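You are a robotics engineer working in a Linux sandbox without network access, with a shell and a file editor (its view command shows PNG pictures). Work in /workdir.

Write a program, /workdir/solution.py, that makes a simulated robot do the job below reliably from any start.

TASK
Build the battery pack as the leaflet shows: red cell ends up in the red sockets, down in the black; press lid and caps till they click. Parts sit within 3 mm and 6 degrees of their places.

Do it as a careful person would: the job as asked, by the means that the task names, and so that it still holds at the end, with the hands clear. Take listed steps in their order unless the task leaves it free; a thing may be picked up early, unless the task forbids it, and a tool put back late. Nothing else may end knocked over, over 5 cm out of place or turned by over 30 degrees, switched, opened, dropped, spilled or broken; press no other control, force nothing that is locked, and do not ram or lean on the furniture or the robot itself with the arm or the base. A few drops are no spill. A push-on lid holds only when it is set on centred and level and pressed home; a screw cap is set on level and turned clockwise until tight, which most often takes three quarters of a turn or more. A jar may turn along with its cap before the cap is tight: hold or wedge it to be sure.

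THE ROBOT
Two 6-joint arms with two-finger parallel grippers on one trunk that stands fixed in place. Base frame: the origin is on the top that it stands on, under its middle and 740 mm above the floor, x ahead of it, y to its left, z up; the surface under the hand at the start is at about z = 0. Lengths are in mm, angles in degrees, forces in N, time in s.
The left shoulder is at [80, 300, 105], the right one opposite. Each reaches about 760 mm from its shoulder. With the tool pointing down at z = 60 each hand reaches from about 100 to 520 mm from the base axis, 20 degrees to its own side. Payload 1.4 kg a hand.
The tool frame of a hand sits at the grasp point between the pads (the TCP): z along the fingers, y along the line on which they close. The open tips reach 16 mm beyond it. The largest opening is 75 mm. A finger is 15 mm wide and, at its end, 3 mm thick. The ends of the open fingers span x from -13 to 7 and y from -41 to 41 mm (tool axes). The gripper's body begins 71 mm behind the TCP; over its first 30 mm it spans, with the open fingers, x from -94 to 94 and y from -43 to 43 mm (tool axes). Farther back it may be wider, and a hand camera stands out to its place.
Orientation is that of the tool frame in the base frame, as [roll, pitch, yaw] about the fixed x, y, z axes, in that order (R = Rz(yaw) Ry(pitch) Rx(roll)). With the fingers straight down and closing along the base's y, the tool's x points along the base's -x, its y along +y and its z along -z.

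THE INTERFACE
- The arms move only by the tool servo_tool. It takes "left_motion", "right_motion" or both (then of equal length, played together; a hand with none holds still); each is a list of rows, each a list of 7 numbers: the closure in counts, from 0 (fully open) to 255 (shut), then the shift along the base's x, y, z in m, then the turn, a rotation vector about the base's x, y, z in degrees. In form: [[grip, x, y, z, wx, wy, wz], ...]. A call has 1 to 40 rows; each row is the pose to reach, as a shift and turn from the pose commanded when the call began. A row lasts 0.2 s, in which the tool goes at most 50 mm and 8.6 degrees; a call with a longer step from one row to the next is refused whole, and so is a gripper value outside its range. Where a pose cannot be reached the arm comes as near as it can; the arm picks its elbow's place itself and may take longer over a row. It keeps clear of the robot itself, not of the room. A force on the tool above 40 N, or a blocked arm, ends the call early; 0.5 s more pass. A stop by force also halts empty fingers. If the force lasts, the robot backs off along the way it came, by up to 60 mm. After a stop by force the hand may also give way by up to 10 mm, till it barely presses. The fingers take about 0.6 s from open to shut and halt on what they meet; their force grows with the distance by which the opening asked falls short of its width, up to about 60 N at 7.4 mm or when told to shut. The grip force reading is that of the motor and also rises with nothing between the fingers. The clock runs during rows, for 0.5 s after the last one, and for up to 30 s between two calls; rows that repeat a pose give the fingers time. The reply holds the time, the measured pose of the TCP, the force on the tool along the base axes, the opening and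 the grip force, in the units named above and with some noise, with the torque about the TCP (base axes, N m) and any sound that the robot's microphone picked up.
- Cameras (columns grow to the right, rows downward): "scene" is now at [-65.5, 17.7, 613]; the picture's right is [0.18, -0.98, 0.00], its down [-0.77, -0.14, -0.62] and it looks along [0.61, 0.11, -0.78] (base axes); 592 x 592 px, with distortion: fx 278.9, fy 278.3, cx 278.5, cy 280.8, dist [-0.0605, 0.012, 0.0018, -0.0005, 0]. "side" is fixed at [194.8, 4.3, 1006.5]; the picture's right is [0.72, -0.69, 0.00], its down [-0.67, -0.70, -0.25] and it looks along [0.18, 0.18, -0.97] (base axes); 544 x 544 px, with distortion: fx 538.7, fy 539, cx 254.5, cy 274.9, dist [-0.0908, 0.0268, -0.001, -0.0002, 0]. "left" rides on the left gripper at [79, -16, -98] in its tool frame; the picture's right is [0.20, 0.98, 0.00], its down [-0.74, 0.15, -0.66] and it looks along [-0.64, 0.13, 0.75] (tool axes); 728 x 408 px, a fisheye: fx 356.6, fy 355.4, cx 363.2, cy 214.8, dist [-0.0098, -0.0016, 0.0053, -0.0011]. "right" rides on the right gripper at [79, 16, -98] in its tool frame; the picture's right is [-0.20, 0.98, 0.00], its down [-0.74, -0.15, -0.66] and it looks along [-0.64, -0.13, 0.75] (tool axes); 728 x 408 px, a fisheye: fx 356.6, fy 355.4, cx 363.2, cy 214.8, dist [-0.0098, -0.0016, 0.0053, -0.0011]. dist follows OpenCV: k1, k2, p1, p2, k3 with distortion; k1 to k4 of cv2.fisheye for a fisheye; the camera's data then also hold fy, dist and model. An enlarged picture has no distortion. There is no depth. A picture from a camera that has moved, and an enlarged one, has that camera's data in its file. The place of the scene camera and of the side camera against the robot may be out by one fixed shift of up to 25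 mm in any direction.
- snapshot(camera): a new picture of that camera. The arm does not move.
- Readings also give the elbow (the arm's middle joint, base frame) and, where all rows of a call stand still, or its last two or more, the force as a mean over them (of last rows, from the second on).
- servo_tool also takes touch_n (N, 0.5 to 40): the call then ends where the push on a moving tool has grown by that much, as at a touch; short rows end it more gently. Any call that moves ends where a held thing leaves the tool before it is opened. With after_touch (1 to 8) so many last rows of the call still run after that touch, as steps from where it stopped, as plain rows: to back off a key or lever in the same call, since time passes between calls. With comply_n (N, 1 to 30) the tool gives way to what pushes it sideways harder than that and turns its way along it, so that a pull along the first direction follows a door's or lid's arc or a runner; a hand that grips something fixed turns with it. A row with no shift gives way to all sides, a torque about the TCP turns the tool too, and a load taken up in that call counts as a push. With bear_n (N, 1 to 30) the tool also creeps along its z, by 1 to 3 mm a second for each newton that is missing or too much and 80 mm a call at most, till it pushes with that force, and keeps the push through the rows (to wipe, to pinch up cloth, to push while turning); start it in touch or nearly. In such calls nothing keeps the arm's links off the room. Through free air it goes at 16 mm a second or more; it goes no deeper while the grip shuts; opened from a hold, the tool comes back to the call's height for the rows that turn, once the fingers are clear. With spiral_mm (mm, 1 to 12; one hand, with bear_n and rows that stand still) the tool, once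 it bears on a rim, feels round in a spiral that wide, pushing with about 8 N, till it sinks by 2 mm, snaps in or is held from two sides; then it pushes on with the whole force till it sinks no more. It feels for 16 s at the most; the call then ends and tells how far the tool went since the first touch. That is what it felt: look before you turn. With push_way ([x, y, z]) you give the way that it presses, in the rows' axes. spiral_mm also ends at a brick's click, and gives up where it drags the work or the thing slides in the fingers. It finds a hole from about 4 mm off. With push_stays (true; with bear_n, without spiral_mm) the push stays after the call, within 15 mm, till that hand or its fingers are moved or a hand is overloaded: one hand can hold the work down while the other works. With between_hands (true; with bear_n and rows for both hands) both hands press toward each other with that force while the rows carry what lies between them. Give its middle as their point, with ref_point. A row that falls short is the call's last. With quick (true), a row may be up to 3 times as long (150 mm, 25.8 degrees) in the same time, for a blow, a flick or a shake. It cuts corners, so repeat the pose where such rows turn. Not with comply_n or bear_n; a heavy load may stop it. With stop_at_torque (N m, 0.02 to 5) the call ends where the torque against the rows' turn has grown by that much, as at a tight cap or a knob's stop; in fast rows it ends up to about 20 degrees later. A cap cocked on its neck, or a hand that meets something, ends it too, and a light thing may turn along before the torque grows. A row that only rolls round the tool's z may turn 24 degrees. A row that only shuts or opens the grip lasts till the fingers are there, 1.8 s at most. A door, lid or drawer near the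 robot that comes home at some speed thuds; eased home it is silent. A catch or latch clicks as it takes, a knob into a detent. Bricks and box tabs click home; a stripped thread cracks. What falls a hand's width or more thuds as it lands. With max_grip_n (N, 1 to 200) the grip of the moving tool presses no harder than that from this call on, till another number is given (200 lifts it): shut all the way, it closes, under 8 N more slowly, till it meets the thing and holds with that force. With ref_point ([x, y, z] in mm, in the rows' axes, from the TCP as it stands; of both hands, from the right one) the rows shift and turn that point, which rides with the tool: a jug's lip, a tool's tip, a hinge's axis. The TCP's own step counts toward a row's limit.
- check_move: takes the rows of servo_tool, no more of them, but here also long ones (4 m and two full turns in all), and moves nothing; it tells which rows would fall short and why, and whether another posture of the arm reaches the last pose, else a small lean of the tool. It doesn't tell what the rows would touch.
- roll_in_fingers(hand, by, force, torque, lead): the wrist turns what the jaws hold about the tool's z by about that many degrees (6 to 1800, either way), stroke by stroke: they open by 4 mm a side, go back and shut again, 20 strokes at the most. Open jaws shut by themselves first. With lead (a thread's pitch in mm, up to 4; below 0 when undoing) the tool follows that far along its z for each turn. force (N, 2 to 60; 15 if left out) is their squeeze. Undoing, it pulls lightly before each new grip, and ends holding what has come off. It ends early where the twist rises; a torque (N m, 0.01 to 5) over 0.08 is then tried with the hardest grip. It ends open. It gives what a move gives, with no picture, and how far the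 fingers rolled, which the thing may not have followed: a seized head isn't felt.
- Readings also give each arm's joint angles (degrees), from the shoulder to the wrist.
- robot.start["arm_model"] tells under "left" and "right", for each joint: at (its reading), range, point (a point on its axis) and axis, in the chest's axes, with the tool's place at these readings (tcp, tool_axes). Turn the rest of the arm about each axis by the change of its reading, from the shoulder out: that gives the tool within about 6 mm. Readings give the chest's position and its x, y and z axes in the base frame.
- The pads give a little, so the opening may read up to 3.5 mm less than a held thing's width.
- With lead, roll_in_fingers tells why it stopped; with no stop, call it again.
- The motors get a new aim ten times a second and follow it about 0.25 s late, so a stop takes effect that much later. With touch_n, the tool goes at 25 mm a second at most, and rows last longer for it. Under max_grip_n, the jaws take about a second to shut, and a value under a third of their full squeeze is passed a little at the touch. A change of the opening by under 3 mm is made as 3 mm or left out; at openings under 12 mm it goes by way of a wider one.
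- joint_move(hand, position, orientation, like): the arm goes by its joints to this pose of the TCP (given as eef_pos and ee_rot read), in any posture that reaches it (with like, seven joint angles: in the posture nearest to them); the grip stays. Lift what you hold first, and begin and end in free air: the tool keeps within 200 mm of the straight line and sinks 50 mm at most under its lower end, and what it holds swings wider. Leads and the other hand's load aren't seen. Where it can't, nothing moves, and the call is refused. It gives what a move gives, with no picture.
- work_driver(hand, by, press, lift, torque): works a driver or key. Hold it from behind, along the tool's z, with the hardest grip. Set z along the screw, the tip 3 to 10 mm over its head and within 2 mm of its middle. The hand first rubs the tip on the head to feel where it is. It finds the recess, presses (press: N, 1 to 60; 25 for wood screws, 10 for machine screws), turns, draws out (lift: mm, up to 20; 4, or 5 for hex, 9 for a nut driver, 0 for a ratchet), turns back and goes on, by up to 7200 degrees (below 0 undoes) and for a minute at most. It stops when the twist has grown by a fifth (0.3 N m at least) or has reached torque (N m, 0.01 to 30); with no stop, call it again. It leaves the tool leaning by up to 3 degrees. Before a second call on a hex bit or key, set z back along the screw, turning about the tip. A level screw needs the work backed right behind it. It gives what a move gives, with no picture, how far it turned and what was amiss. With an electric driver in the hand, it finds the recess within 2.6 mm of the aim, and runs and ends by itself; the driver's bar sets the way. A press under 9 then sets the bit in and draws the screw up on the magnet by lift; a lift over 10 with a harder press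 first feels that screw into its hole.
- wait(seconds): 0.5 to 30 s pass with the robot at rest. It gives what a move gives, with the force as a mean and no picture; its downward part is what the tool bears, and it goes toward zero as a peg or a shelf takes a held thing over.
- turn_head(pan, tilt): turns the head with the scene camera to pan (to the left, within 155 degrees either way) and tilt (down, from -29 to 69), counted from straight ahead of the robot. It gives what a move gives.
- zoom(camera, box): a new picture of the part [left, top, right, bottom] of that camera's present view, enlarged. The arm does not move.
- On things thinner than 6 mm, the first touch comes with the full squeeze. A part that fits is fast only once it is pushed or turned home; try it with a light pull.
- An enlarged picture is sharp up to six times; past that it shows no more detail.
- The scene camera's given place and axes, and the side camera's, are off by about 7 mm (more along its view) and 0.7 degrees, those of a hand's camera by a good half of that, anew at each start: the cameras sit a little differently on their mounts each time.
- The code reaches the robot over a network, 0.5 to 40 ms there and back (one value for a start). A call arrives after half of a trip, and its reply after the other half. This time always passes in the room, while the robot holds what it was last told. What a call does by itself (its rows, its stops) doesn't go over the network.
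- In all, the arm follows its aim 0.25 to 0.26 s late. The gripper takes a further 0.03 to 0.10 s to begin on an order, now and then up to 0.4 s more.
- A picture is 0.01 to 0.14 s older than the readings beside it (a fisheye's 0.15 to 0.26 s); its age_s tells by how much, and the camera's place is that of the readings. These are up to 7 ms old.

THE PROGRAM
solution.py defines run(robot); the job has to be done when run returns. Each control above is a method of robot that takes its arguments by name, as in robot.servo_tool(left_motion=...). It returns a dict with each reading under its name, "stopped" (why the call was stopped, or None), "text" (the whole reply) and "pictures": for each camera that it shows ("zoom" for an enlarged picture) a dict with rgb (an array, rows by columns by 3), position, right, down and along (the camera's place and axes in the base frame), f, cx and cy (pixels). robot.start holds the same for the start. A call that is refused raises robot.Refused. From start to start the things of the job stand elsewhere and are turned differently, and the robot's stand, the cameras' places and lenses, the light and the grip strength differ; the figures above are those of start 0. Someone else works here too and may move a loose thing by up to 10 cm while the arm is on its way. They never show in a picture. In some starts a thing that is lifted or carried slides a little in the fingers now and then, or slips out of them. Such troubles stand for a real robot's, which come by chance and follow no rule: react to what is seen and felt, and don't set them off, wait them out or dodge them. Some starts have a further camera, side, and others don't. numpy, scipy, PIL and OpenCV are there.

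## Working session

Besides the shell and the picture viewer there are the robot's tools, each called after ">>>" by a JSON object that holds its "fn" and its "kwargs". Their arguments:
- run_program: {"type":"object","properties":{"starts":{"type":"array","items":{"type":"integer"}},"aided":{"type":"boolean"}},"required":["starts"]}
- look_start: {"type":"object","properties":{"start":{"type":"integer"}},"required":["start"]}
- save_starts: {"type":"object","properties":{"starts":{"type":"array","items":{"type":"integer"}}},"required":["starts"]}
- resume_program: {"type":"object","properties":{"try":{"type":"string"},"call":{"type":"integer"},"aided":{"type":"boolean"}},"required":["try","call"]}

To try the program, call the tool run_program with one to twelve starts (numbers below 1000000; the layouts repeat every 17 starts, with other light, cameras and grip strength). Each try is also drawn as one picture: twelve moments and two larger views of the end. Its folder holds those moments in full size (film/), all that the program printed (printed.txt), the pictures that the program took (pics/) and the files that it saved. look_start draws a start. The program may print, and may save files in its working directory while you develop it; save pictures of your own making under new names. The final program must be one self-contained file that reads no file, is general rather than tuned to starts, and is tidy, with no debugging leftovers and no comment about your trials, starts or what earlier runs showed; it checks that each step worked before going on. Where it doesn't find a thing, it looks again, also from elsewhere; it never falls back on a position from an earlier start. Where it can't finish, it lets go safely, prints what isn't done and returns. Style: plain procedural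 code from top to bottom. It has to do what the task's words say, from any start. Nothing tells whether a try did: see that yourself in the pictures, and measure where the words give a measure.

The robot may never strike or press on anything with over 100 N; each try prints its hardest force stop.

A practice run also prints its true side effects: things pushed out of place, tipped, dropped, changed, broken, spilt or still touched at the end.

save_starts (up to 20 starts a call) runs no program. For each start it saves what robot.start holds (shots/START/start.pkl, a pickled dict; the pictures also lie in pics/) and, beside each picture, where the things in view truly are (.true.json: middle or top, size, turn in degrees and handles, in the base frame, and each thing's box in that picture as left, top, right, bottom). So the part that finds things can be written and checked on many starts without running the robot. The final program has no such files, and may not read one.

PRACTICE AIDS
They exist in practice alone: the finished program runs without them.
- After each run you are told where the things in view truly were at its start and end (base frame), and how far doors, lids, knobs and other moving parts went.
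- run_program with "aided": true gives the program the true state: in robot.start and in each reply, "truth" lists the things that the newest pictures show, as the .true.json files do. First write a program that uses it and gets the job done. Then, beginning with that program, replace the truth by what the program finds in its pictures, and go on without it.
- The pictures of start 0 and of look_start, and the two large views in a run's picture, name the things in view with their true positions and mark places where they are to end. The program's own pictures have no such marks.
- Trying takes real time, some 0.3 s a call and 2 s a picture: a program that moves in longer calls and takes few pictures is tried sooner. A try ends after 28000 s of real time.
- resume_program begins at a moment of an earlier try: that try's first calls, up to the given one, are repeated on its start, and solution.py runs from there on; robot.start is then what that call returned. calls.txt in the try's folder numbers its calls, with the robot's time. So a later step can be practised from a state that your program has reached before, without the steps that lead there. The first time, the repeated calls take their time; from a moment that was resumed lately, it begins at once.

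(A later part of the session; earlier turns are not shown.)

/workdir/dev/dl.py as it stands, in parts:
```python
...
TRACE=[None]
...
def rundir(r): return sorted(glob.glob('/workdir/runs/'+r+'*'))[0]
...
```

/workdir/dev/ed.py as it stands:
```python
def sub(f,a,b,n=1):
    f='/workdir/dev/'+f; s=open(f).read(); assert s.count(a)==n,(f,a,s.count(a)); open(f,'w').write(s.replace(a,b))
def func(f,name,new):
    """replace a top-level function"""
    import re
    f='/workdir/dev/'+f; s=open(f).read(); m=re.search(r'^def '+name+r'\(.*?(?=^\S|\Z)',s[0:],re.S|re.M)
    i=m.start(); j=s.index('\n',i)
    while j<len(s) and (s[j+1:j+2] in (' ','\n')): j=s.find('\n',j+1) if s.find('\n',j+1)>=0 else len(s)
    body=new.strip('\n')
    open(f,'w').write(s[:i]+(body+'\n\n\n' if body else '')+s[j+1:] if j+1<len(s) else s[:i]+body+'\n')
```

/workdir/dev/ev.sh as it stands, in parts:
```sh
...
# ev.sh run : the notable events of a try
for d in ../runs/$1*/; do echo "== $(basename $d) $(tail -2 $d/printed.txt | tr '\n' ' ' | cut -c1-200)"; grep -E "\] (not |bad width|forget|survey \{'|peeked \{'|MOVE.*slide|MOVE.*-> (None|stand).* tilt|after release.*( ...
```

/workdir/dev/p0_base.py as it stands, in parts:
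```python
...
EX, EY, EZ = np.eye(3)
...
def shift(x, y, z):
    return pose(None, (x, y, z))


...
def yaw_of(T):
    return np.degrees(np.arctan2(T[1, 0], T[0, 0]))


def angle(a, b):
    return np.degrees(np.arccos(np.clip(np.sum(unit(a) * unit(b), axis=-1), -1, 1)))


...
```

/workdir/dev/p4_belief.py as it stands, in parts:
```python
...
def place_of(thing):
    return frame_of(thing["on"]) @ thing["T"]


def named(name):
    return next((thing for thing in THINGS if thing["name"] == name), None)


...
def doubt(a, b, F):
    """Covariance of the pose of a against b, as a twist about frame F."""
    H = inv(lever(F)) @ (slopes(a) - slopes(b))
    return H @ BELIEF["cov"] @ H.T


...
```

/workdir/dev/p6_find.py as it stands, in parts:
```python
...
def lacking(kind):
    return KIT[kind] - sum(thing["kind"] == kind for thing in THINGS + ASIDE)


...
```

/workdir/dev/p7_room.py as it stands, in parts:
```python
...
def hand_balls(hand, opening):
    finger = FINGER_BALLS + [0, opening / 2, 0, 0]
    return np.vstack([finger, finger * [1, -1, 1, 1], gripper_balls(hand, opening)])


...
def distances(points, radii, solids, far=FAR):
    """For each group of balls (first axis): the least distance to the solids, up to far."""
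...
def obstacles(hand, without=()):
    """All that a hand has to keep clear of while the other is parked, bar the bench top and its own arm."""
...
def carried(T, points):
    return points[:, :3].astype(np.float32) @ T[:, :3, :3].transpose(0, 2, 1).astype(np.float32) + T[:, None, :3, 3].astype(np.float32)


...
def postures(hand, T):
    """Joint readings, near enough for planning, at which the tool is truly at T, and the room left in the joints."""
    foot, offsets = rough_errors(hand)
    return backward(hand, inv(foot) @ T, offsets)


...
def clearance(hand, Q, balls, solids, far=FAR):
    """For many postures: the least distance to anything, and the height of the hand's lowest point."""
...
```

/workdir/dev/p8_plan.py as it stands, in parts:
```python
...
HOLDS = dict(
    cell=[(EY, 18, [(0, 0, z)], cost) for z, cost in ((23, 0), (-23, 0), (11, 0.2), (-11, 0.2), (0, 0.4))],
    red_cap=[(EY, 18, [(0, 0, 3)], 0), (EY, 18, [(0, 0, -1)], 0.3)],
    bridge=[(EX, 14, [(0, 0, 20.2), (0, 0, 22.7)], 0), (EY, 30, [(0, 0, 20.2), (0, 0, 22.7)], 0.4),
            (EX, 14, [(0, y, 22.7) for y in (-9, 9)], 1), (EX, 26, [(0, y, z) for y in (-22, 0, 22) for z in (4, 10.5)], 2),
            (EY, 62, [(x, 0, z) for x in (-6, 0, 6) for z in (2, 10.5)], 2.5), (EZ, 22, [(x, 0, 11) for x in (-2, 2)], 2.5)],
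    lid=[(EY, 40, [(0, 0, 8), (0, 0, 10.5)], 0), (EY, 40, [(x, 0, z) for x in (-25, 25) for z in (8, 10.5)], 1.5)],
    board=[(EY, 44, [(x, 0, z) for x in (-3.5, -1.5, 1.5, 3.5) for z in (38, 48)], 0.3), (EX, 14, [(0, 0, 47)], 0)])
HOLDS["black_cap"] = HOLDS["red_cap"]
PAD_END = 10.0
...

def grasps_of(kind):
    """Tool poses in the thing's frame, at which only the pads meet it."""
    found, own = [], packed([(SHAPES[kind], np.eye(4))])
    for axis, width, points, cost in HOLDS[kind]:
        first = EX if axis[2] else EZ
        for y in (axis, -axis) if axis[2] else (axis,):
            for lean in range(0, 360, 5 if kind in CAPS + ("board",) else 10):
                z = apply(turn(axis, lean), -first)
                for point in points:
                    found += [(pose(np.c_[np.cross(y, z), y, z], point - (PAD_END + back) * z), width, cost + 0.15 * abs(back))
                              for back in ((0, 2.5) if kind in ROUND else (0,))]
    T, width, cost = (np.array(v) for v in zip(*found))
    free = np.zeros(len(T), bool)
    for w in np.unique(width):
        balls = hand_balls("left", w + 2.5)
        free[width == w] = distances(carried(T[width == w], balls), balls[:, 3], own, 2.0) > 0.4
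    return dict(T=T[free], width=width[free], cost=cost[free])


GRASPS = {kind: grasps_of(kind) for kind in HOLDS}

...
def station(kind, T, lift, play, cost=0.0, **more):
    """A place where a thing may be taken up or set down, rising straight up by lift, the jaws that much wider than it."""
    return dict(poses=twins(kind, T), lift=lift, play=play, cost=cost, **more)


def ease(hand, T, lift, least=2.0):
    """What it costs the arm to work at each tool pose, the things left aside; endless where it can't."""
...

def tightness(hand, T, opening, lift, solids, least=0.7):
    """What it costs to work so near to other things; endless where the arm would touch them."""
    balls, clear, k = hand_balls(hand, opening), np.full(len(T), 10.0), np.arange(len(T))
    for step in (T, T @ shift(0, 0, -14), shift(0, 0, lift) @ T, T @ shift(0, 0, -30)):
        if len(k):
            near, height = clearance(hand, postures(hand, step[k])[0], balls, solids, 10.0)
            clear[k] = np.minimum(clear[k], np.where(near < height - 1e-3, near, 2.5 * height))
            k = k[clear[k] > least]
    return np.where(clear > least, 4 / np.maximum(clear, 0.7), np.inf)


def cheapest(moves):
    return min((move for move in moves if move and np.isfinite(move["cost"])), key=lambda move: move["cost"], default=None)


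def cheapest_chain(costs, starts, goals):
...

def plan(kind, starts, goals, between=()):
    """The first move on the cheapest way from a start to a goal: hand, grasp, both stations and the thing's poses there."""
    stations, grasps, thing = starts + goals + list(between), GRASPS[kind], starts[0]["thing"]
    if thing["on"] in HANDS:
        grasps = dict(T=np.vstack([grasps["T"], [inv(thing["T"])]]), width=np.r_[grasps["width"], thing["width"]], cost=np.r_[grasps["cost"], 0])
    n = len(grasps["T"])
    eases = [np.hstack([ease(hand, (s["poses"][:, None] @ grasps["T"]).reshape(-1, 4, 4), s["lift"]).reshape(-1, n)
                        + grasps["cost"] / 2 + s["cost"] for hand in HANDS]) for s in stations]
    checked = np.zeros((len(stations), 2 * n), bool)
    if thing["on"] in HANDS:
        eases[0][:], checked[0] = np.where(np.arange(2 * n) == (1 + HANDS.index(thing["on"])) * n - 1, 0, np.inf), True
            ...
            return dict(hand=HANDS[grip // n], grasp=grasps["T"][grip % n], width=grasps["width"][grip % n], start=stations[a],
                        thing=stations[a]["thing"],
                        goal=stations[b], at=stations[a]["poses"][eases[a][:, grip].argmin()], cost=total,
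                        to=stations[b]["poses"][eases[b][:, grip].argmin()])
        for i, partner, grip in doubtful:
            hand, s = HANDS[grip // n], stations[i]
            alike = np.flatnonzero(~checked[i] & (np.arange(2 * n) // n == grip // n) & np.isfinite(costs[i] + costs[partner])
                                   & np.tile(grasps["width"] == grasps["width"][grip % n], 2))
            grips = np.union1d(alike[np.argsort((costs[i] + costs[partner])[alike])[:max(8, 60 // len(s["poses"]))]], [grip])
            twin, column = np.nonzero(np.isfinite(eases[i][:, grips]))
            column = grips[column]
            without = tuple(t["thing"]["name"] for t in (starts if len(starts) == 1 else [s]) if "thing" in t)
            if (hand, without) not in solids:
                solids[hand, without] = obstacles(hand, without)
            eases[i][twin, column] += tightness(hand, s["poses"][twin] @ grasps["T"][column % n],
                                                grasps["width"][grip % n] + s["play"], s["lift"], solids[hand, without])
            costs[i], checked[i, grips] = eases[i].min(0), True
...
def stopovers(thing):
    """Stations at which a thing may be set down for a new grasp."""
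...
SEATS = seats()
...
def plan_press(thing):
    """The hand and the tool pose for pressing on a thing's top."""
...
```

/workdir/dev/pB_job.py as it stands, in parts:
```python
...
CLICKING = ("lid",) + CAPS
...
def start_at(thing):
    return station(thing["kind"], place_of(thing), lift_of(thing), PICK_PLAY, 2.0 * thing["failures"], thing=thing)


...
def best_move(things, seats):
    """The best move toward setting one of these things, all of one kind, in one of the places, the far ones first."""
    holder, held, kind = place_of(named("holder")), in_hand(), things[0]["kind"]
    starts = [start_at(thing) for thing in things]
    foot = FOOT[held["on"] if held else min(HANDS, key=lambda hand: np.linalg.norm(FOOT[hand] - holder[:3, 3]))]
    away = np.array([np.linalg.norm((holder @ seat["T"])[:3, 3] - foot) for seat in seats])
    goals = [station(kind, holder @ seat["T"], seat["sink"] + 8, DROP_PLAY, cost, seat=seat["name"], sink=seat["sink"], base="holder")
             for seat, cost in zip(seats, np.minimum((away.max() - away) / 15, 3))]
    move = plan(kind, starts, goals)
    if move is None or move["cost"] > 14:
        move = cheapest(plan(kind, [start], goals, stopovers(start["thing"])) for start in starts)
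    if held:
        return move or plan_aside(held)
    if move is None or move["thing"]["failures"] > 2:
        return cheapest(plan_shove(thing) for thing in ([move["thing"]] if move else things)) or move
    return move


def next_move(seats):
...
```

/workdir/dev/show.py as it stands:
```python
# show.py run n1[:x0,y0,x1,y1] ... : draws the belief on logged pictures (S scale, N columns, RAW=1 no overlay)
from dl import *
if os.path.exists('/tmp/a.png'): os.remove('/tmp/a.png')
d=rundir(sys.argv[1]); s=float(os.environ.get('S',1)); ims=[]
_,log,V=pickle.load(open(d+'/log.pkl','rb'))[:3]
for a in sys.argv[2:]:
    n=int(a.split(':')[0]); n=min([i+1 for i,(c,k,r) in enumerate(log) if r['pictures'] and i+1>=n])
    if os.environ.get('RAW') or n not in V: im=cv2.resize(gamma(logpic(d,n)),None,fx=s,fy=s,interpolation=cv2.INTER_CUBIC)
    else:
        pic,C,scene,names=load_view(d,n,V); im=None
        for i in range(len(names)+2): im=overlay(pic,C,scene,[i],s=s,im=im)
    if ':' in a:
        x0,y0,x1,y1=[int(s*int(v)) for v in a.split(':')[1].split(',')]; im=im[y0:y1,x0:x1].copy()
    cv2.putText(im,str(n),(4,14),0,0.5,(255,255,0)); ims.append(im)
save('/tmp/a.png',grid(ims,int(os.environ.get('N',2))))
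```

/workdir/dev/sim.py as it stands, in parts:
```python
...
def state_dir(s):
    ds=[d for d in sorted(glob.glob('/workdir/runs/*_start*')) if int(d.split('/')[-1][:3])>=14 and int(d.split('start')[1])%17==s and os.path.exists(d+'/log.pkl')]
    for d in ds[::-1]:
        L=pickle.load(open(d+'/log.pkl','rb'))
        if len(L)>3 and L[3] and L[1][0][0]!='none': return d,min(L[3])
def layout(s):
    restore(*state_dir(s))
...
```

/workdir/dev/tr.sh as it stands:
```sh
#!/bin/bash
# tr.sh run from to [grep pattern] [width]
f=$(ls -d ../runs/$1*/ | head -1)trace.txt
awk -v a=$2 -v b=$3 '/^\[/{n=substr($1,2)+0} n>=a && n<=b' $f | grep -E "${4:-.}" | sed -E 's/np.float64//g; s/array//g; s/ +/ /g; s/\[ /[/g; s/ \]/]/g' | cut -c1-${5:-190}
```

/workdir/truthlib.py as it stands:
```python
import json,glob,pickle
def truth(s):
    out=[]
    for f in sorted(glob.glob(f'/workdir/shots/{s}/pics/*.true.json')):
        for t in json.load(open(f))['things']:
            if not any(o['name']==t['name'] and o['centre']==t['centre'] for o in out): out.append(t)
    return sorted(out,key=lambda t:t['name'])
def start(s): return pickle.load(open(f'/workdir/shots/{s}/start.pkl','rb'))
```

View /tmp/a.png

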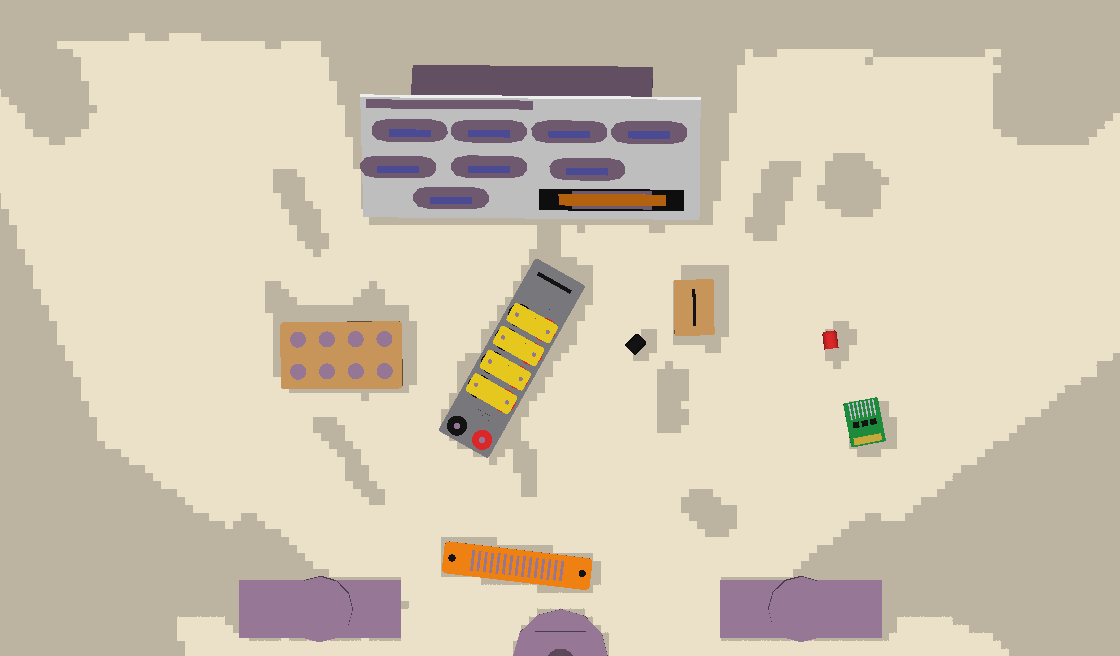

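```bash
cd /workdir/dev; export OMP_NUM_THREADS=1; python - <<'E'
from ed import *
sub('p8_plan.py','''    cell=[(EY, 18, [(0, 0, z)], cost) for z, cost in ((23, 0), (-23, 0), (11, 0.2), (-11, 0.2), (0, 0.4))],''',
'''    cell=[(EY, 18, [(0, 0, z), (0, 0, -z)], cost) for z, cost in ((23, 0), (11, 0.2), (27, 1.2))] + [(EY, 18, [(0, 0, 0)], 0.4)],''')
sub('p8_plan.py','''    board=[(EY, 44, [(x, 0, z) for x in (-3.5, -1.5, 1.5, 3.5) for z in (38, 48)], 0.3), (EX, 14, [(0, 0, 47)], 0)])''',
'''    board=[(EY, 44, [(x, 0, z) for x in (-3.5, -1.5, 1.5, 3.5) for z in (38, 48)], 0.3), (EX, 14, [(0, 0, 47)], 0),
           (EY, 44, [(x, 0, 52) for x in (-3.5, 0, 3.5)], 1.2), (EX, 14, [(0, y, 52) for y in (-8, 0, 8)], 1.2)])''')
sub('p8_plan.py','''def grasps_of(kind):
    """Tool poses in the thing's frame, at which only the pads meet it."""''','''def grasps_of(kind, step):
    """Tool poses in the thing's frame, leaning in such steps, at which only the pads meet it."""''')
sub('p8_plan.py','''            for lean in range(0, 360, 5 if kind in CAPS + ("board",) else 10):''','''            for lean in np.arange(0, 360, step):''')
sub('p8_plan.py','''GRASPS = {kind: grasps_of(kind) for kind in HOLDS}''','''GRASPS = {kind: [grasps_of(kind, step) for step in ((5, 2) if kind in CAPS + ("board",) else (10, 3))] for kind in HOLDS}''')
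sub('p8_plan.py','''def plan(kind, starts, goals, between=()):''','''def plan(kind, starts, goals, between=(), fine=False):''')
sub('p8_plan.py','''starts + goals + list(between), GRASPS[kind], starts[0]["thing"]''','''starts + goals + list(between), GRASPS[kind][fine], starts[0]["thing"]''')
sub('p8_plan.py','''[:max(8, 60 // len(s["poses"]))]], [grip])''','''[:max(8, 60 // len(s["poses"])) * (1 + 2 * fine)]], [grip])''')
func('p8_plan.py','tightness','''
def tightness(hand, T, opening, lift, solids, least=0.7):
    """What it costs to work so near to other things, or out of the hand camera's sight; endless where the arm would touch them."""
    balls, clear, k = hand_balls(hand, opening), np.full(len(T), 10.0), np.arange(len(T))
    for step in (T, T @ shift(0, 0, -14), shift(0, 0, lift) @ T, T @ shift(0, 0, -30)):
        if len(k):
            near, height = clearance(hand, postures(hand, step[k])[0], balls, solids, 10.0)
            clear[k] = np.minimum(clear[k], np.where(near < height - 1e-3, near, 2.5 * height))
            k = k[clear[k] > least]
    cost = np.full(len(T), np.inf)
    if len(k):
        sight_line = np.linspace([0, 0, PAD_END], ARMS[hand]["mount"][:3, 3], 20)[3:]
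        cost[k] = 4 / np.maximum(clear[k], 0.7) + 1.5 * (distances(carried(T[k], sight_line), 0.0, solids, 1.0) < 0.5)
    return cost
''')
sub('pB_job.py','''    move = plan(kind, starts, goals)
    if move is None or move["cost"] > 14:
        move = cheapest(plan(kind, [start], goals, stopovers(start["thing"])) for start in starts)
''','''    move = plan(kind, starts, goals) or plan(kind, starts, goals, fine=True)
    for fine in (False, True):
        if move is None or move["cost"] > (25 if fine else 14):
            move = cheapest([move] + [plan(kind, [start], goals, stopovers(start["thing"]), fine) for start in starts])
''')
E
cat > t22.py <<'E'
# offline: plan the whole job on surveyed layouts, with drawn arm errors
from sim import *
import time
for a in sys.argv[1:]:
    s=int(a); layout(s%17); t0=time.time(); out=[]; n=0
    rng=np.random.default_rng(s)
    if s>=17:
        for h in HANDS: ERROR[h][6:12]=rng.normal(size=6)*[1,1,1,2,2,2]
    for k in KIT:
        if lacking(k): out.append('LACK'+k)
    for step in SEATS:
        todo=list(step)
        while todo:
            t1=time.time(); m=next_move(todo); n+=1
            if m is None or n>6:
                k=todo[0]['kind']; bad=[t for t in THINGS if t['kind']==k and not t['seat']]
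                out.append(f'{k}:FAIL{[t["T"][:2,3].round() for t in bad]}'); x=todo.pop(0); n=0
                if bad: THINGS[:]=[t for t in THINGS if t is not bad[0]]
                continue
            t=m['thing']; t['T']=m['to'] if 'to' in m else shift(*m['slide'])@t['T']; m.setdefault('goal',{}); m['way']=f"slide{m['slide'][:2].round()}t{angle(-EZ,m['tool'][:3,2]):.0f}" if 'slide' in m else ''; slow=f"<{time.time()-t1:.0f}s>" if time.time()-t1>20 else ''
            if 'seat' in m['goal']:
                t['seat']=m['goal']['seat']; todo=[x for x in todo if x['name']!=t['seat']]
                if t['kind'] in CLICKING: p=plan_press(t); slow+='/NOPRESS' if not p else f'/{p[0][0]}{angle(-EZ,p[1][:3,2]):.0f}' if angle(-EZ,p[1][:3,2])>35 else ''
                if n>1 or slow or m['cost']>11: out.append(f"{t['kind'][:3]}{m['hand'][0].upper()}{m['cost']:.0f}{slow}")
                n=0
            else: out.append(f"({m.get('way','')}{m['hand'][0].upper()}{m['cost']:.0f}{m['goal'].get('base','')}{slow})")
    print(s%17,s,round(time.time()-t0),' '.join(out),flush=True)
E
nproc; python -c "
from dl import *
print({k:[len(g['T']) for g in v] for k,v in GRASPS.items()})"; time (seq 0 16 | xargs -P $(nproc) -n 1 python t22.py 2>&1 | sort -n | cut -c1-330)
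```

```text
1
{'cell': [504, 1680], 'red_cap': [288, 720], 'bridge': [644, 2151], 'lid': [160, 537], 'board': [1080, 2700], 'black_cap': [288, 720]}
              ~~~~~~^^^^^^
              ~~~~~~^^^^^^
              ~~~~~~^^^^^^
              ~~~~~~^^^^^^
              ~~~~~~^^^^^^
              ~~~~~~^^^^^^
    restore(*state_dir(s))
    restore(*state_dir(s))
    restore(*state_dir(s))
    restore(*state_dir(s))
    restore(*state_dir(s))
    restore(*state_dir(s))
    s=int(a); layout(s%17); t0=time.time(); out=[]; n=0
    s=int(a); layout(s%17); t0=time.time(); out=[]; n=0
    s=int(a); layout(s%17); t0=time.time(); out=[]; n=0
    s=int(a); layout(s%17); t0=time.time(); out=[]; n=0
    s=int(a); layout(s%17); t0=time.time(); out=[]; n=0
    s=int(a); layout(s%17); t0=time.time(); out=[]; n=0
    ~~~~~~~^^^^^^^^^^^^^^^
    ~~~~~~~^^^^^^^^^^^^^^^
    ~~~~~~~^^^^^^^^^^^^^^^
    ~~~~~~~^^^^^^^^^^^^^^^
    ~~~~~~~^^^^^^^^^^^^^^^
    ~~~~~~~^^^^^^^^^^^^^^^
  File "/workdir/dev/sim.py", line 10, in layout
  File "/workdir/dev/sim.py", line 10, in layout
  File "/workdir/dev/sim.py", line 10, in layout
  File "/workdir/dev/sim.py", line 10, in layout
  File "/workdir/dev/sim.py", line 10, in layout
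  File "/workdir/dev/sim.py", line 10, in layout
  File "/workdir/dev/t22.py", line 5, in <module>
  File "/workdir/dev/t22.py", line 5, in <module>
  File "/workdir/dev/t22.py", line 5, in <module>
  File "/workdir/dev/t22.py", line 5, in <module>
  File "/workdir/dev/t22.py", line 5, in <module>
  File "/workdir/dev/t22.py", line 5, in <module>
0 0 14 (R13) redR6 (R12) blaR5
Traceback (most recent call last):
Traceback (most recent call last):
Traceback (most recent call last):
Traceback (most recent call last):
Traceback (most recent call last):
Traceback (most recent call last):
TypeError: dl.restore() argument after * must be an iterable, not NoneType
TypeError: dl.restore() argument after * must be an iterable, not NoneType
TypeError: dl.restore() argument after * must be an iterable, not NoneType
TypeError: dl.restore() argument after * must be an iterable, not NoneType
TypeError: dl.restore() argument after * must be an iterable, not NoneType
TypeError: dl.restore() argument after * must be an iterable, not NoneType
1 1 30 (R25) (R19stand) boaR7 (R11) redL4 (R11) blaL4
2 2 21 celL15 celL13 (L23) (R15stand) boaL4
3 3 68 (L12) boaR4 (slide[-17.  30.]t0L1) (slide[18. 30.]t0L1) (slide[-30. -18.]t0L1) (slide[30. 17.]t0L1) (slide[-30. -18.]t0L1) (slide[30. 17.]t0L1) black_cap:FAIL[array([198.,  85.])]
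4 4 16 (L21) (R14stand) boaL3 (L13) redR4
5 5 14 (R22) (R15stand) boaL4
6 6 48 (slide[-139.  -80.]t45R7) briR3 (R23) (L16stand) boaL5 (slide[-139.  -80.]t45R8) (slide[-52. -30.]t20R2) (R12) redL4 (R12) blaL4
7 7 40 (L15) celR5 cell:FAIL[array([762., 266.]), array([625., 397.])] cell:FAIL[array([625., 397.])] (L23) (R16stand) boaL5 red_cap:FAIL[array([810., 275.])]
11 11 15 (R31) (R17stand) boaR4
12 12 44 (slide[-52. -30.]t60L16) (slide[ -63. -108.]t52L13) briR5 (L29) (L17stand) boaL5 (slide[-25. -25.]t45L11) (slide[-113. -113.]t45R7) (R12) redL4 (slide[-160.    0.]t30L4) (L12) blaL5
13 13 21 (R23) (R16stand) boaR4 (slide[-139.   80.]t45R7) (R12) redR4 (R14) blaL4
real	6m57.130s
user	6m47.294s
sys	0m9.615s
```

```bash
cd /workdir/dev; export OMP_NUM_THREADS=1; python - <<'E'
from sim import *
for s in (3,7):
    layout(s); print(state_dir(s))
    for t in THINGS:
        if t['kind'] in('black_cap','red_cap','rack') or (s==7 and t['kind']=='cell'): P=place_of(t); print(' ',t['name'],P[:3,3],P[:3,2],np.sqrt(np.diag(doubt(t['name'],None,P)))[:3])
    print([(t['name'][:8],t['centre'],t['tilt']) for t in truth(s) if 'cap' in t['name'] or (s==7 and 'pack cell' in t['name'])])
E
python sim.py 3 7; ./tr.sh 024_start58 0 80 "guess|forget|survey|peeked" 170 | grep -E "cell|cap|forget|survey|peeked" | head -50
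```

```text
('/workdir/runs/024_start54', 30)
  rack [610.22 338.56   0.03] [0. 0. 1.] [3.11 5.6  0.19]
  black_cap [198.4   24.08   9.05] [0.18 0.98 0.  ] [0.2  3.14 3.13]
  red_cap [265.23 354.49   9.05] [-0.54  0.84  0.  ] [0.2  2.98 3.97]
[('red term', [270.0, 353.0, 9.0], 89)]
('/workdir/runs/024_start58', 27)
  rack [561.04 353.66   0.07] [0.01 0.   1.  ] [3.1  5.4  0.18]
  cell [619.1  356.86  37.09] [-0.  0. -1.] [3.2  5.71 0.28]
  cell 2 [539.98 366.18  37.73] [ 0.09  0.04 -1.  ] [3.08 5.34 0.44]
  cell 3 [519.67 313.84  37.76] [ 0.01  0.   -1.  ] [3.08 5.08 0.27]
  cell 4 [674.65 246.97  32.53] [-0.  0.  1.] [3.59 5.61 0.2 ]
  red_cap [809.9  274.86   9.05] [-0.29  0.96  0.  ] [  0.28 300.   300.  ]
  black_cap [270.42 130.43   9.04] [-0.99  0.17  0.  ] [0.2  3.29 3.33]
  cell 5 [495.9  466.51  32.5 ] [ 0. -0.  1.] [4.23 4.6  0.2 ]
  cell 6 [573.82 538.02  32.53] [-0.  0.  1.] [4.59 5.13 0.2 ]
  cell 7 [761.81 265.61  10.26] [0.96 0.27 0.04] [2.54 6.46 4.5 ]
  cell 8 [624.96 397.03   9.05] [-0.7  -0.71  0.  ] [  0.22 300.   300.  ]
[('pack cel', [492.0, 468.0, 33.0], 0), ('pack cel', [729.0, 259.0, 33.0], 0), ('pack cel', [569.0, 539.0, 33.0], 0), ('pack cel', [671.0, 250.0, 33.0], 0), ('pack cel', [615.0, 359.0, 38.0], 180), ('pack cel', [566.0, 381.0, 38.0], 180), ('pack cel', [533.0, 367.0, 38.0], 180), ('pack cel', [516.0, 316.0, 38.0], 180), ('red term', [94.0, 16.0, 9.0], 89)]
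[6] guess cell [618.81 351.93 36.66] area [966.41] edges [0.88] colour [0.86] shown [0.77]
[6] guess cell [536.8 360.33 37.19] area [977.67] edges [0.8] colour [0.9] shown [0.78]
[6] guess cell [519.21 309.95 37.41] area [969.45] edges [0.9] colour [0.9] shown [0.76]
[6] guess cell [674.08 243.87 32.46] area [834.67 753.17 602.9] edges [0.86 0.83 0.85] colour [0.87 0.88 0.88] shown [1. 1. 1.]
[6] guess red_cap [809.9 274.86 8.72] area [240.69 210.7 210.59 185.09] edges [0.56 0.53 0.41 0.37] colour [0.56 0.63 0.58 0.56] shown [1. 1. 1. 1.]
[8] guess cell [245.84 -513.91 8.62] area [349.39 345.25 325.56 324.06] edges [0.05 0.05 0.03 0.02] colour [0.42 0.4 0.36 0.36] shown [1. 1. 1. 1.]
[8] guess cell [228.03 -521.66 9.05] area [335.94 335.06] edges [0. 0.] colour [0.39 0.39] shown [1. 1.]
[8] guess cell [257.98 -508.84 9.92] area [302.81] edges [0.02] colour [0.37] shown [1.]
[8] guess cell [270.2 -509.55 32.85] area [301.01 294.93 257.08] edges [0.15 0.15 0.13] colour [0.43 0.43 0.29] shown [1. 1. 1.]
[8] guess cell [241.8 -518.84 9.05] area [294.18 292.2] edges [0. 0.] colour [0.45 0.45] shown [1. 1.]
[8] guess cell [261.71 -516.14 32.97] area [283.04 263.26] edges [0.02 0.04] colour [0.42 0.41] shown [1. 1.]
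[8] guess cell [260.12 -494.53 35.8] area [268.85 254.59 247.21] edges [0.16 0.01 0.11] colour [0.37 0.34 0.27] shown [1. 1. 1.]
[8] guess cell [238.59 -514.35 33.94] area [268.73 252.97 251.71] edges [0.02 0.01 0.02] colour [0.31 0.34 0.26] shown [1. 1. 1.]
[8] guess cell [248.17 -507.83 33.22] area [262.83 246.76 245.48] edges [0.03 0.03 0.03] colour [0.35 0.27 0.33] shown [1. 1. 1.]
[8] guess cell [250.83 -480.7 33.61] area [252.9 248.52 225.94] edges [0.01 0.11 0.03] colour [0.35 0.32 0.31] shown [1. 1. 1.]
[8] guess cell [247.99 -514.23 6.64] area [250.43 218.82 207.97] edges [0.03 0.05 0.02] colour [0.28 0.34 0.27] shown [1. 1. 1.]
[8] guess cell [240.22 -515.81 8.39] area [240.55 198.77] edges [0.01 0.04] colour [0.29 0.31] shown [1. 1.]
[8] guess cell [228.42 -513.06 32.47] area [236.71 232.2] edges [0.02 0.02] colour [0.26 0.25] shown [1. 1.]
[8] guess cell [257.87 -516.52 9.41] area [235.12 200.78 184.89] edges [0.01 0.03 0.03] colour [0.29 0.23 0.23] shown [1. 1. 1.]
[8] guess cell [269.02 -507.79 31.43] area [231.79] edges [0.14] colour [0.27] shown [1.]
[8] guess cell [246.89 -506.31 32.57] area [224.78 180.79] edges [0.02 0.03] colour [0.25 0.22] shown [1. 1.]
[8] guess cell [258.31 -513.91 32.53] area [222.61] edges [0.] colour [0.26] shown [1.]
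[8] guess cell [243.75 -470.58 34.12] area [216.2 177.12] edges [0.12 0.09] colour [0.29 0.15] shown [1. 1.]
[8] guess cell [252.26 -483.34 33.27] area [213.69] edges [0.08] colour [0.23] shown [1.]
[8] guess cell [206.39 -507.99 31.93] area [202.39 151.96] edges [0.05 0.09] colour [0.25 0.16] shown [1. 1.]
[8] guess cell [196.28 -514.38 31.43] area [181.77] edges [0.04] colour [0.24] shown [1.]
[8] guess cell [237.25 -515.68 9.08] area [177.82 174.98] edges [0.05 0.03] colour [0.3 0.24] shown [1. 1.]
[8] guess cell [229.51 -485.76 31.09] area [154.63] edges [0.04] colour [0.23] shown [1.]
[9] guess black_cap [271.23 129.32 8.75] area [359.55 347.97 310.91 306.86] edges [0.82 0.68 0.6 0.33] colour [0.93 0.91 0.92 0.65] shown [1. 1. 1. 1.]
[11] guess cell [498.45 465. 32.6] area [997.89 887.54 838.07 716.53] edges [0.97 0.98 0.98 0.97] colour [0.92 0.92 0.92 0.92] shown [1. 1. 1. 1.]
[11] guess cell [576.6 536.17 32.7] area [864.8 785.8 691.86 594.59] edges [0.96 0.95 0.95 0.96] colour [0.83 0.8 0.8 0.84] shown [0.97 0.99 1. 0.91]
[17] guess cell [773.83 265.39 4.4] area [167.42 153.31 147.51 125.19] edges [0.51 0.53 0.44 0.54] colour [0.73 0.74 0.66 0.66] shown [0.35 0.3 0.33 0.31]
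[17] guess cell [624.96 397.03 8.39] area [112.43 64.94 64.24] edges [0.58 0.25 0.23] colour [0.61 0.26 0.28] shown [0.43 0.44 0.52]
[17] survey {}
[27] peeked {}
```

```bash
cd /workdir/dev; export OMP_NUM_THREADS=1; cp /tmp/a.png /tmp/b.png; S=1 N=2 python show.py 024_start58 6 11 12 13; python - <<E
import pickle,glob
from dl import *
L=pickle.load(open(rundir('024_start58')+'/log.pkl','rb'))[1]
for i,(c,k,r) in enumerate(L[:28]): print(i+1,c,{a:b for a,b in k.items() if 'motion' not in a})
E
```

```text
1 servo_tool {}
2 servo_tool {}
3 snapshot {'camera': 'scene'}
4 servo_tool {}
5 snapshot {'camera': 'scene'}
6 zoom {'camera': 'scene', 'box': [183, 142, 283, 242]}
7 zoom {'camera': 'scene', 'box': [152, 236, 263, 347]}
8 zoom {'camera': 'scene', 'box': [455, 299, 555, 399]}
9 zoom {'camera': 'scene', 'box': [213, 260, 334, 381]}
10 zoom {'camera': 'scene', 'box': [293, 234, 402, 343]}
11 zoom {'camera': 'scene', 'box': [137, 164, 237, 264]}
12 zoom {'camera': 'scene', 'box': [56, 112, 156, 212]}
13 zoom {'camera': 'scene', 'box': [233, 298, 360, 425]}
14 zoom {'camera': 'scene', 'box': [113, 204, 213, 304]}
15 zoom {'camera': 'scene', 'box': [365, 188, 465, 288]}
16 zoom {'camera': 'scene', 'box': [170, 189, 270, 289]}
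17 zoom {'camera': 'scene', 'box': [84, 330, 201, 447]}
18 servo_tool {}
19 servo_tool {}
20 snapshot {'camera': 'left'}
21 servo_tool {}
22 snapshot {'camera': 'left'}
23 servo_tool {}
24 servo_tool {}
25 snapshot {'camera': 'right'}
26 servo_tool {}
27 snapshot {'camera': 'right'}
28 servo_tool {'max_grip_n': 30.0}
```

View /tmp/a.png

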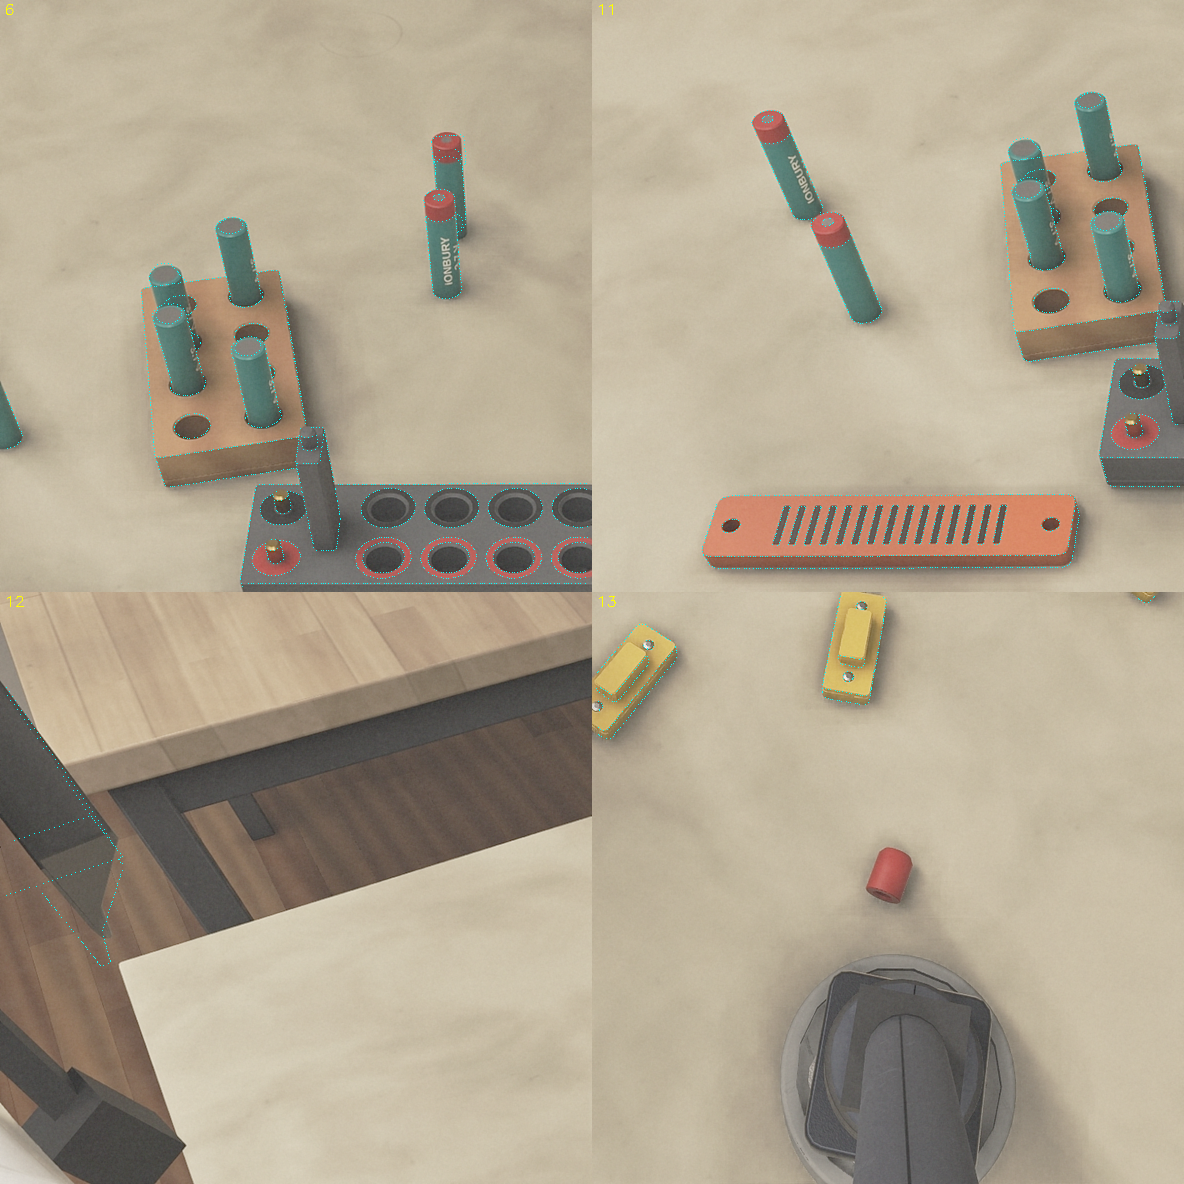

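```bash
cd /workdir/dev; export OMP_NUM_THREADS=1; cat > t23.py <<'E'
from sim import *
layout(3)
for step in SEATS[:-1]+[SEATS[-1][:1]]:
    for s in step:
        t=[t for t in THINGS if t['kind']==s['kind'] and not t['seat']][0]; t['T']=place_of(named('holder'))@s['T']; t['seat']=s['name']
kind='black_cap'; t=named(kind); G=GRASPS[kind][0]
def feas(s,hand):
    E=ease(hand,(s['poses'][:,None]@G['T']).reshape(-1,4,4),s['lift']).reshape(-1,len(G['T']))
    tw,c=np.nonzero(np.isfinite(E)); sol=obstacles(hand,(t['name'],)); out=np.full(E.shape,np.inf)
    if len(c): out[tw,c]=E[tw,c]+tightness(hand,s['poses'][tw]@G['T'][c],18+s['play'],s['lift'],sol)
    return E.min(0),out.min(0)
def desc(cost):
    k=np.isfinite(cost); a=np.round(np.degrees(np.arctan2(G['T'][k,0,2],-G['T'][k,2,2]))).astype(int)
    return ','.join(f"{x}({cost[k][a==x].min():.0f})" for x in np.unique(a))
holder=place_of(named('holder')); seat=SEATS[-1][1]; print(holder[:3,3],yaw_of(holder))
sts=dict(start=start_at(t),seat=station(kind,holder@seat['T'],seat['sink']+8,DROP_PLAY)); so=stopovers(t)
for h in HANDS:
    for n,s in sts.items():
        e,c=feas(s,h); print(h,n,desc(c))
    print('   stop',desc(np.min([feas(s,h)[1] for s in so[::3]],0)))
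TRACE[0]=sys.stdout
print(plan(kind,[sts['start']],[sts['seat']],so))
E
python t23.py | cut -c1-420
```

```text
[381.17 187.5    0.12] -135.85691578475468
left start -115(5),-110(2),-105(1),-100(1),-95(1),-90(1),-85(1),-80(1),-75(1),-70(1),-65(1),-60(1),-55(1),-50(2),-45(2)
left seat -25(5),-20(4),-15(3),-10(3),-5(2),0(2),5(3),10(4)
   stop -180(1),-175(1),-170(1),-165(1),-160(1),-155(1),-150(1),-145(1),-140(1),-135(2),-130(2),-125(2),-120(1),-115(1),-110(1),-105(1),-100(1),-95(1),-90(1),-85(1),-80(1),-75(1),-70(1),-65(1),-60(1),-55(1),-50(2),-45(2),-40(2),-35(1),-30(1),-25(1),-20(1),-15(1),-10(1),-5(1),0(1),5(1),10(1),15(1),20(1),25(1),30(1),35(1),40(1),45(2),50(2),55(2),60(1),65(1),70(1),75(1),80(1),85(1),90(1),95(1),100(1),105(1),110(1),115(1
right start 75(6),80(2),85(1),90(1),95(1),100(1),105(1),110(1),115(1),120(1),125(1),130(2),135(2)
right seat 
   stop -180(1),-175(1),-170(1),-165(1),-160(1),-155(1),-150(1),-145(1),-140(1),-135(2),-130(2),-125(2),-120(1),-115(1),-110(1),-105(1),-100(1),-95(1),-90(1),-85(1),-80(1),-75(1),-70(1),-65(1),-60(1),-55(1),-50(2),-45(2),-40(2),-35(1),-30(1),-25(1),-20(1),-15(1),-10(1),-5(1),0(1),5(1),10(1),15(1),20(1),25(1),30(1),35(1),40(1),45(2),50(2),55(2),60(1),65(1),70(1),75(1),80(1),85(1),90(1),95(1),100(1),105(1),110(1),115(1
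None
```

```bash
cd /workdir/dev; export OMP_NUM_THREADS=1; cat >> t23.py <<'E'
import dl
cc=cheapest_chain; N=[0]
def spy(costs,a,b):
    r=cc(costs,a,b); N[0]+=1
    if N[0]<12 or N[0]%40==0: print(N[0],round(r[0],1),[(int(i),int(g)) for i,g in r[1]])
    return r
dl.cheapest_chain=spy
plan(kind,[sts['start']],[sts['seat']],so); print(N,len(so))
E
python t23.py | tail -22 | cut -c1-200
```

```text
[381.17 187.5    0.12] -135.85691578475468
left start -115(5),-110(2),-105(1),-100(1),-95(1),-90(1),-85(1),-80(1),-75(1),-70(1),-65(1),-60(1),-55(1),-50(2),-45(2)
left seat -25(5),-20(4),-15(3),-10(3),-5(2),0(2),5(3),10(4)
   stop -180(1),-175(1),-170(1),-165(1),-160(1),-155(1),-150(1),-145(1),-140(1),-135(2),-130(2),-125(2),-120(1),-115(1),-110(1),-105(1),-100(1),-95(1),-90(1),-85(1),-80(1),-75(1),-70(1),-65(1),-60(1),
right start 75(6),80(2),85(1),90(1),95(1),100(1),105(1),110(1),115(1),120(1),125(1),130(2),135(2)
right seat 
   stop -180(1),-175(1),-170(1),-165(1),-160(1),-155(1),-150(1),-145(1),-140(1),-135(2),-130(2),-125(2),-120(1),-115(1),-110(1),-105(1),-100(1),-95(1),-90(1),-85(1),-80(1),-75(1),-70(1),-65(1),-60(1),
None
1 3.1 [(0, 21), (1, 21)]
2 8.8 [(0, 34), (51, 34), (51, 123), (1, 123)]
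3 9.0 [(0, 392), (44, 392), (44, 121), (1, 121)]
4 9.8 [(0, 36), (11, 36), (11, 267), (1, 267)]
5 10.0 [(0, 36), (136, 36), (136, 265), (1, 265)]
6 10.2 [(0, 36), (171, 36), (171, 409), (1, 409)]
7 10.5 [(0, 34), (70, 34), (70, 553), (1, 553)]
8 inf [(0, 0), (1, 0)]
[8] 180
```

```bash
cd /workdir/dev; grep -H "\] forget" ../runs/02[0-4]*/trace.txt | sed 's/..\/runs\///; s/\/trace.txt//' | cut -c1-90 | head -40; ls ../runs/024_start56; ./tr.sh 024_start54 640 676 "MOVE|plan" 200
```

```text
022_start17:[305] forget cell 8 [728.21 429.42  32.54]
022_start17:[376] forget bridge 2 [139.61 -62.69   0.03]
022_start46:[32] forget cell 5 [181.06  97.67  37.3 ]
022_start46:[340] forget bridge 3 [ 514.4  -181.93    0.28]
022_start46:[433] forget bridge 2 [779.33  96.39   0.06]
022_start46:[448] forget bridge 2 [768.64  94.32   0.16]
022_start46:[449] forget stand [586.17 128.52  -0.35]
022_start46:[466] forget bridge 2 [719.8  107.97   0.4 ]
022_start46:[519] forget board [679.42 185.45   6.5 ]
022_start46:[540] forget board [682.64 187.26   6.67]
023_start46:[435] forget bridge 2 [779.39  96.39   0.06]
023_start46:[457] forget bridge 2 [780.87  95.79   0.31]
023_start46:[483] forget bridge 2 [731.22  70.15   0.32]
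023_start46:[543] forget board [679.5  184.73   6.32]
023_start46:[562] forget board [665.37 159.54   6.85]
023_start46:[581] forget board [650.5  134.92   6.85]
023_start46:[810] forget red_cap [639.61  62.26   8.58]
023_start46:[918] forget black_cap [617.43 201.74   8.81]
024_start52:[344] forget bridge 4 [ 572.66 -253.1     0.34]
024_start52:[475] forget board [ 265.77 -384.73    6.41]
024_start52:[493] forget board [ 282.71 -397.47    6.81]
024_start52:[507] forget board [ 295.4  -413.3     6.94]
024_start52:[526] forget board [ 281.78 -439.94    6.89]
024_start52:[544] forget board [ 300.17 -462.13    6.83]
024_start52:[561] forget board [ 297.86 -431.92    7.02]
024_start52:[581] forget board [ 279.28 -453.1     6.85]
024_start52:[596] forget board [ 300.13 -428.28    6.99]
024_start52:[616] forget board [ 278.96 -450.38    6.74]
024_start52:[667] forget board [ 203.45 -101.84    7.41]
024_start52:[717] forget board [241.07 -19.62   7.07]
024_start55:[838] forget black_cap [397.7  114.41  38.13]
024_start58:[100] forget cell 7 [764.77 262.67  10.3 ]
024_start58:[151] forget cell 5 [197.89 -36.29  91.11]
calls.txt
film
film.png
log.pkl
pics
printed.txt
solution.py
trace.txt
[650] plan black_cap rounds 6 moves 1 cost 2.3 [0.8, 1.5]
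[650] MOVE left black_cap None [360.02 434.58 11.06] -> black cap at (-107, 18) [469.11 251.97 36.87] tilt 5 5 grasp [-0.87 0. 12.96]
[662] plan black_cap rounds 1 moves 1 cost 1.4 [0.0, 1.4]
[662] MOVE left black_cap left [361.06 435.56 20.72] -> black cap at (-107, 18) [469.41 251.63 36.87] tilt 5 5 grasp [-0.06 -0. 13.03]
```

```bash
cd /workdir/dev; ./tr.sh 024_start54 560 650 "MOVE|after rel|not " 200; ./tr.sh 024_start52 325 352 "MOVE|forget|bridge 4|guess|TRUTH .+" 170 | head -30; ./tr.sh 022_start46 25 36 "MOVE|forget|cell 5|guess|TRUTH .+" 170 | head
```

```text
[569] MOVE left red_cap None [264.74 354.45 8.99] -> red cap at (-107, -18) [444.33 274.65 36.97] tilt 35 55 grasp [-10.24 0. 10.17]
[581] MOVE left red_cap left [265.68 354.06 20.68] -> red cap at (-107, -18) [444.51 274.62 36.96] tilt 34 55 grasp [-10.69 0.02 9.55]
[606] after release red_cap True 0.3 0.6
[606] MOVE press red_cap
[623] MOVE left black_cap None [199.02 24.7 8.7] -> None [360. 435. 11.03] tilt 49 40 grasp [8.03 0. 12.58]
[635] MOVE left black_cap left [198.47 24.33 20.17] -> None [360. 435. 11.03] tilt 129 40 grasp [8.68 0.02 11.92]
[650] after release black_cap True 0.4 0.9
[650] MOVE left black_cap None [360.02 434.58 11.06] -> black cap at (-107, 18) [469.11 251.97 36.87] tilt 5 5 grasp [-0.87 0. 12.96]
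 TRUTH bridge 2 err [-0.8 1.1 0.9] true [417.0, 32.0, 85.0] tilt 1
 TRUTH bridge 2 err [0.1 0.9 -0.6] true [416.0, 32.0, 75.0] tilt 0
[340] MOVE right bridge 4 None [572.39 -253.24 0.34] -> bridge at (17, 0) [387.36 52.34 63.07] tilt 30 30 grasp [0. 5. 31.36]
[344] again bridge 4 0.0 0 ((0.0), ([0., -0., 0., -0., -0., 0.]))
[344] sight bridge 4 share 0.00 count 114 surprise 0 spread 2.8 [0. -0. 0. -0. -0. 0.]
[344] absent? bridge 4 0.0
[344] again bridge 4 0.0 0 ((0.0), ([0., 0., 0., 0., 0., 0.]))
[344] sight bridge 4 share 0.00 count 106 surprise 0 spread 1.4 [0. 0. 0. 0. 0. 0.]
[344] absent? bridge 4 0.0
[344] forget bridge 4 [572.66 -253.1 0.34]
[344] guess bridge [545.47 -307.57 0.3] area [1466.36 1265.63 1157.68 1134.42] edges [0.87 0.88 0.88 0.88] colour [1. 1. 0.99 1.] shown [0.88 0.78 0.96 0.99]
[344] not seen or not workable bridge 4 True 0 inf 0
 TRUTH bridge 4 err [3.9 1.4 -1.] true [541.0, -312.0, 12.0] tilt 0
[344] MOVE right bridge 4 None [545.66 -307.79 0.02] -> bridge at (17, 0) [387.59 52.41 63.06] tilt 30 30 grasp [0. 5. 31.36]
[347] sight bridge 4 share 0.95 count 101 surprise 1 spread 1.5 [0.05 -0.06 0.27 -0.23 0.25 -0.04]
[349] sight bridge 4 share 0.91 count 104 surprise 7 spread 1.1 [1.09 0.43 0.04 -0.19 -0.05 0.09]
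[351] sight bridge 4 share 0.93 count 104 surprise 0 spread 1.0 [0.16 0.02 0.02 -0.08 0.22 0.06]
[351] before touching bridge 4
 TRUTH bridge 4 err [3.9 1.3 -0.9] true [541.0, -312.0, 12.0] tilt 0
 TRUTH cell 5 err [1.3 13.6 -0.7] true [167.0, 89.0, 38.0] tilt 180
[26] MOVE left cell 2 None [199.58 138.6 36.89] -> cell at (51, 18) [444.79 50.5 39.47] tilt 19 20 grasp [3.42 0. -32.4]
[32] again cell 5 0.36 47 ((0.39), ([0.66, -5.89, 2.31, 11.48, 0.6 , -0.]))
[32] sight cell 5 share 0.36 count 73 surprise 47 spread 2.0 [-2.96 -4.63 2.5 11.54 0.26 -0.]
[32] absent? cell 5 0.26
[32] forget cell 5 [181.06 97.67 37.3]
[32] guess cell [180.84 86.58 37.41] area [463.65] edges [0.74] colour [0.42] shown [0.77]
[34] sight cell 5 share 0.70 count 66 surprise 2 spread 1.4 [-0.37 0.16 -0.19 -0.63 -1.06 0.]
[36] sight cell 5 share 0.71 count 73 surprise 1 spread 1.3 [-0.06 0.41 -0.12 -0.72 -0.12 -0.]
 TRUTH cell 2 err [1.7 3. -0.9] true [184.0, 140.0, 38.0] tilt 180
```

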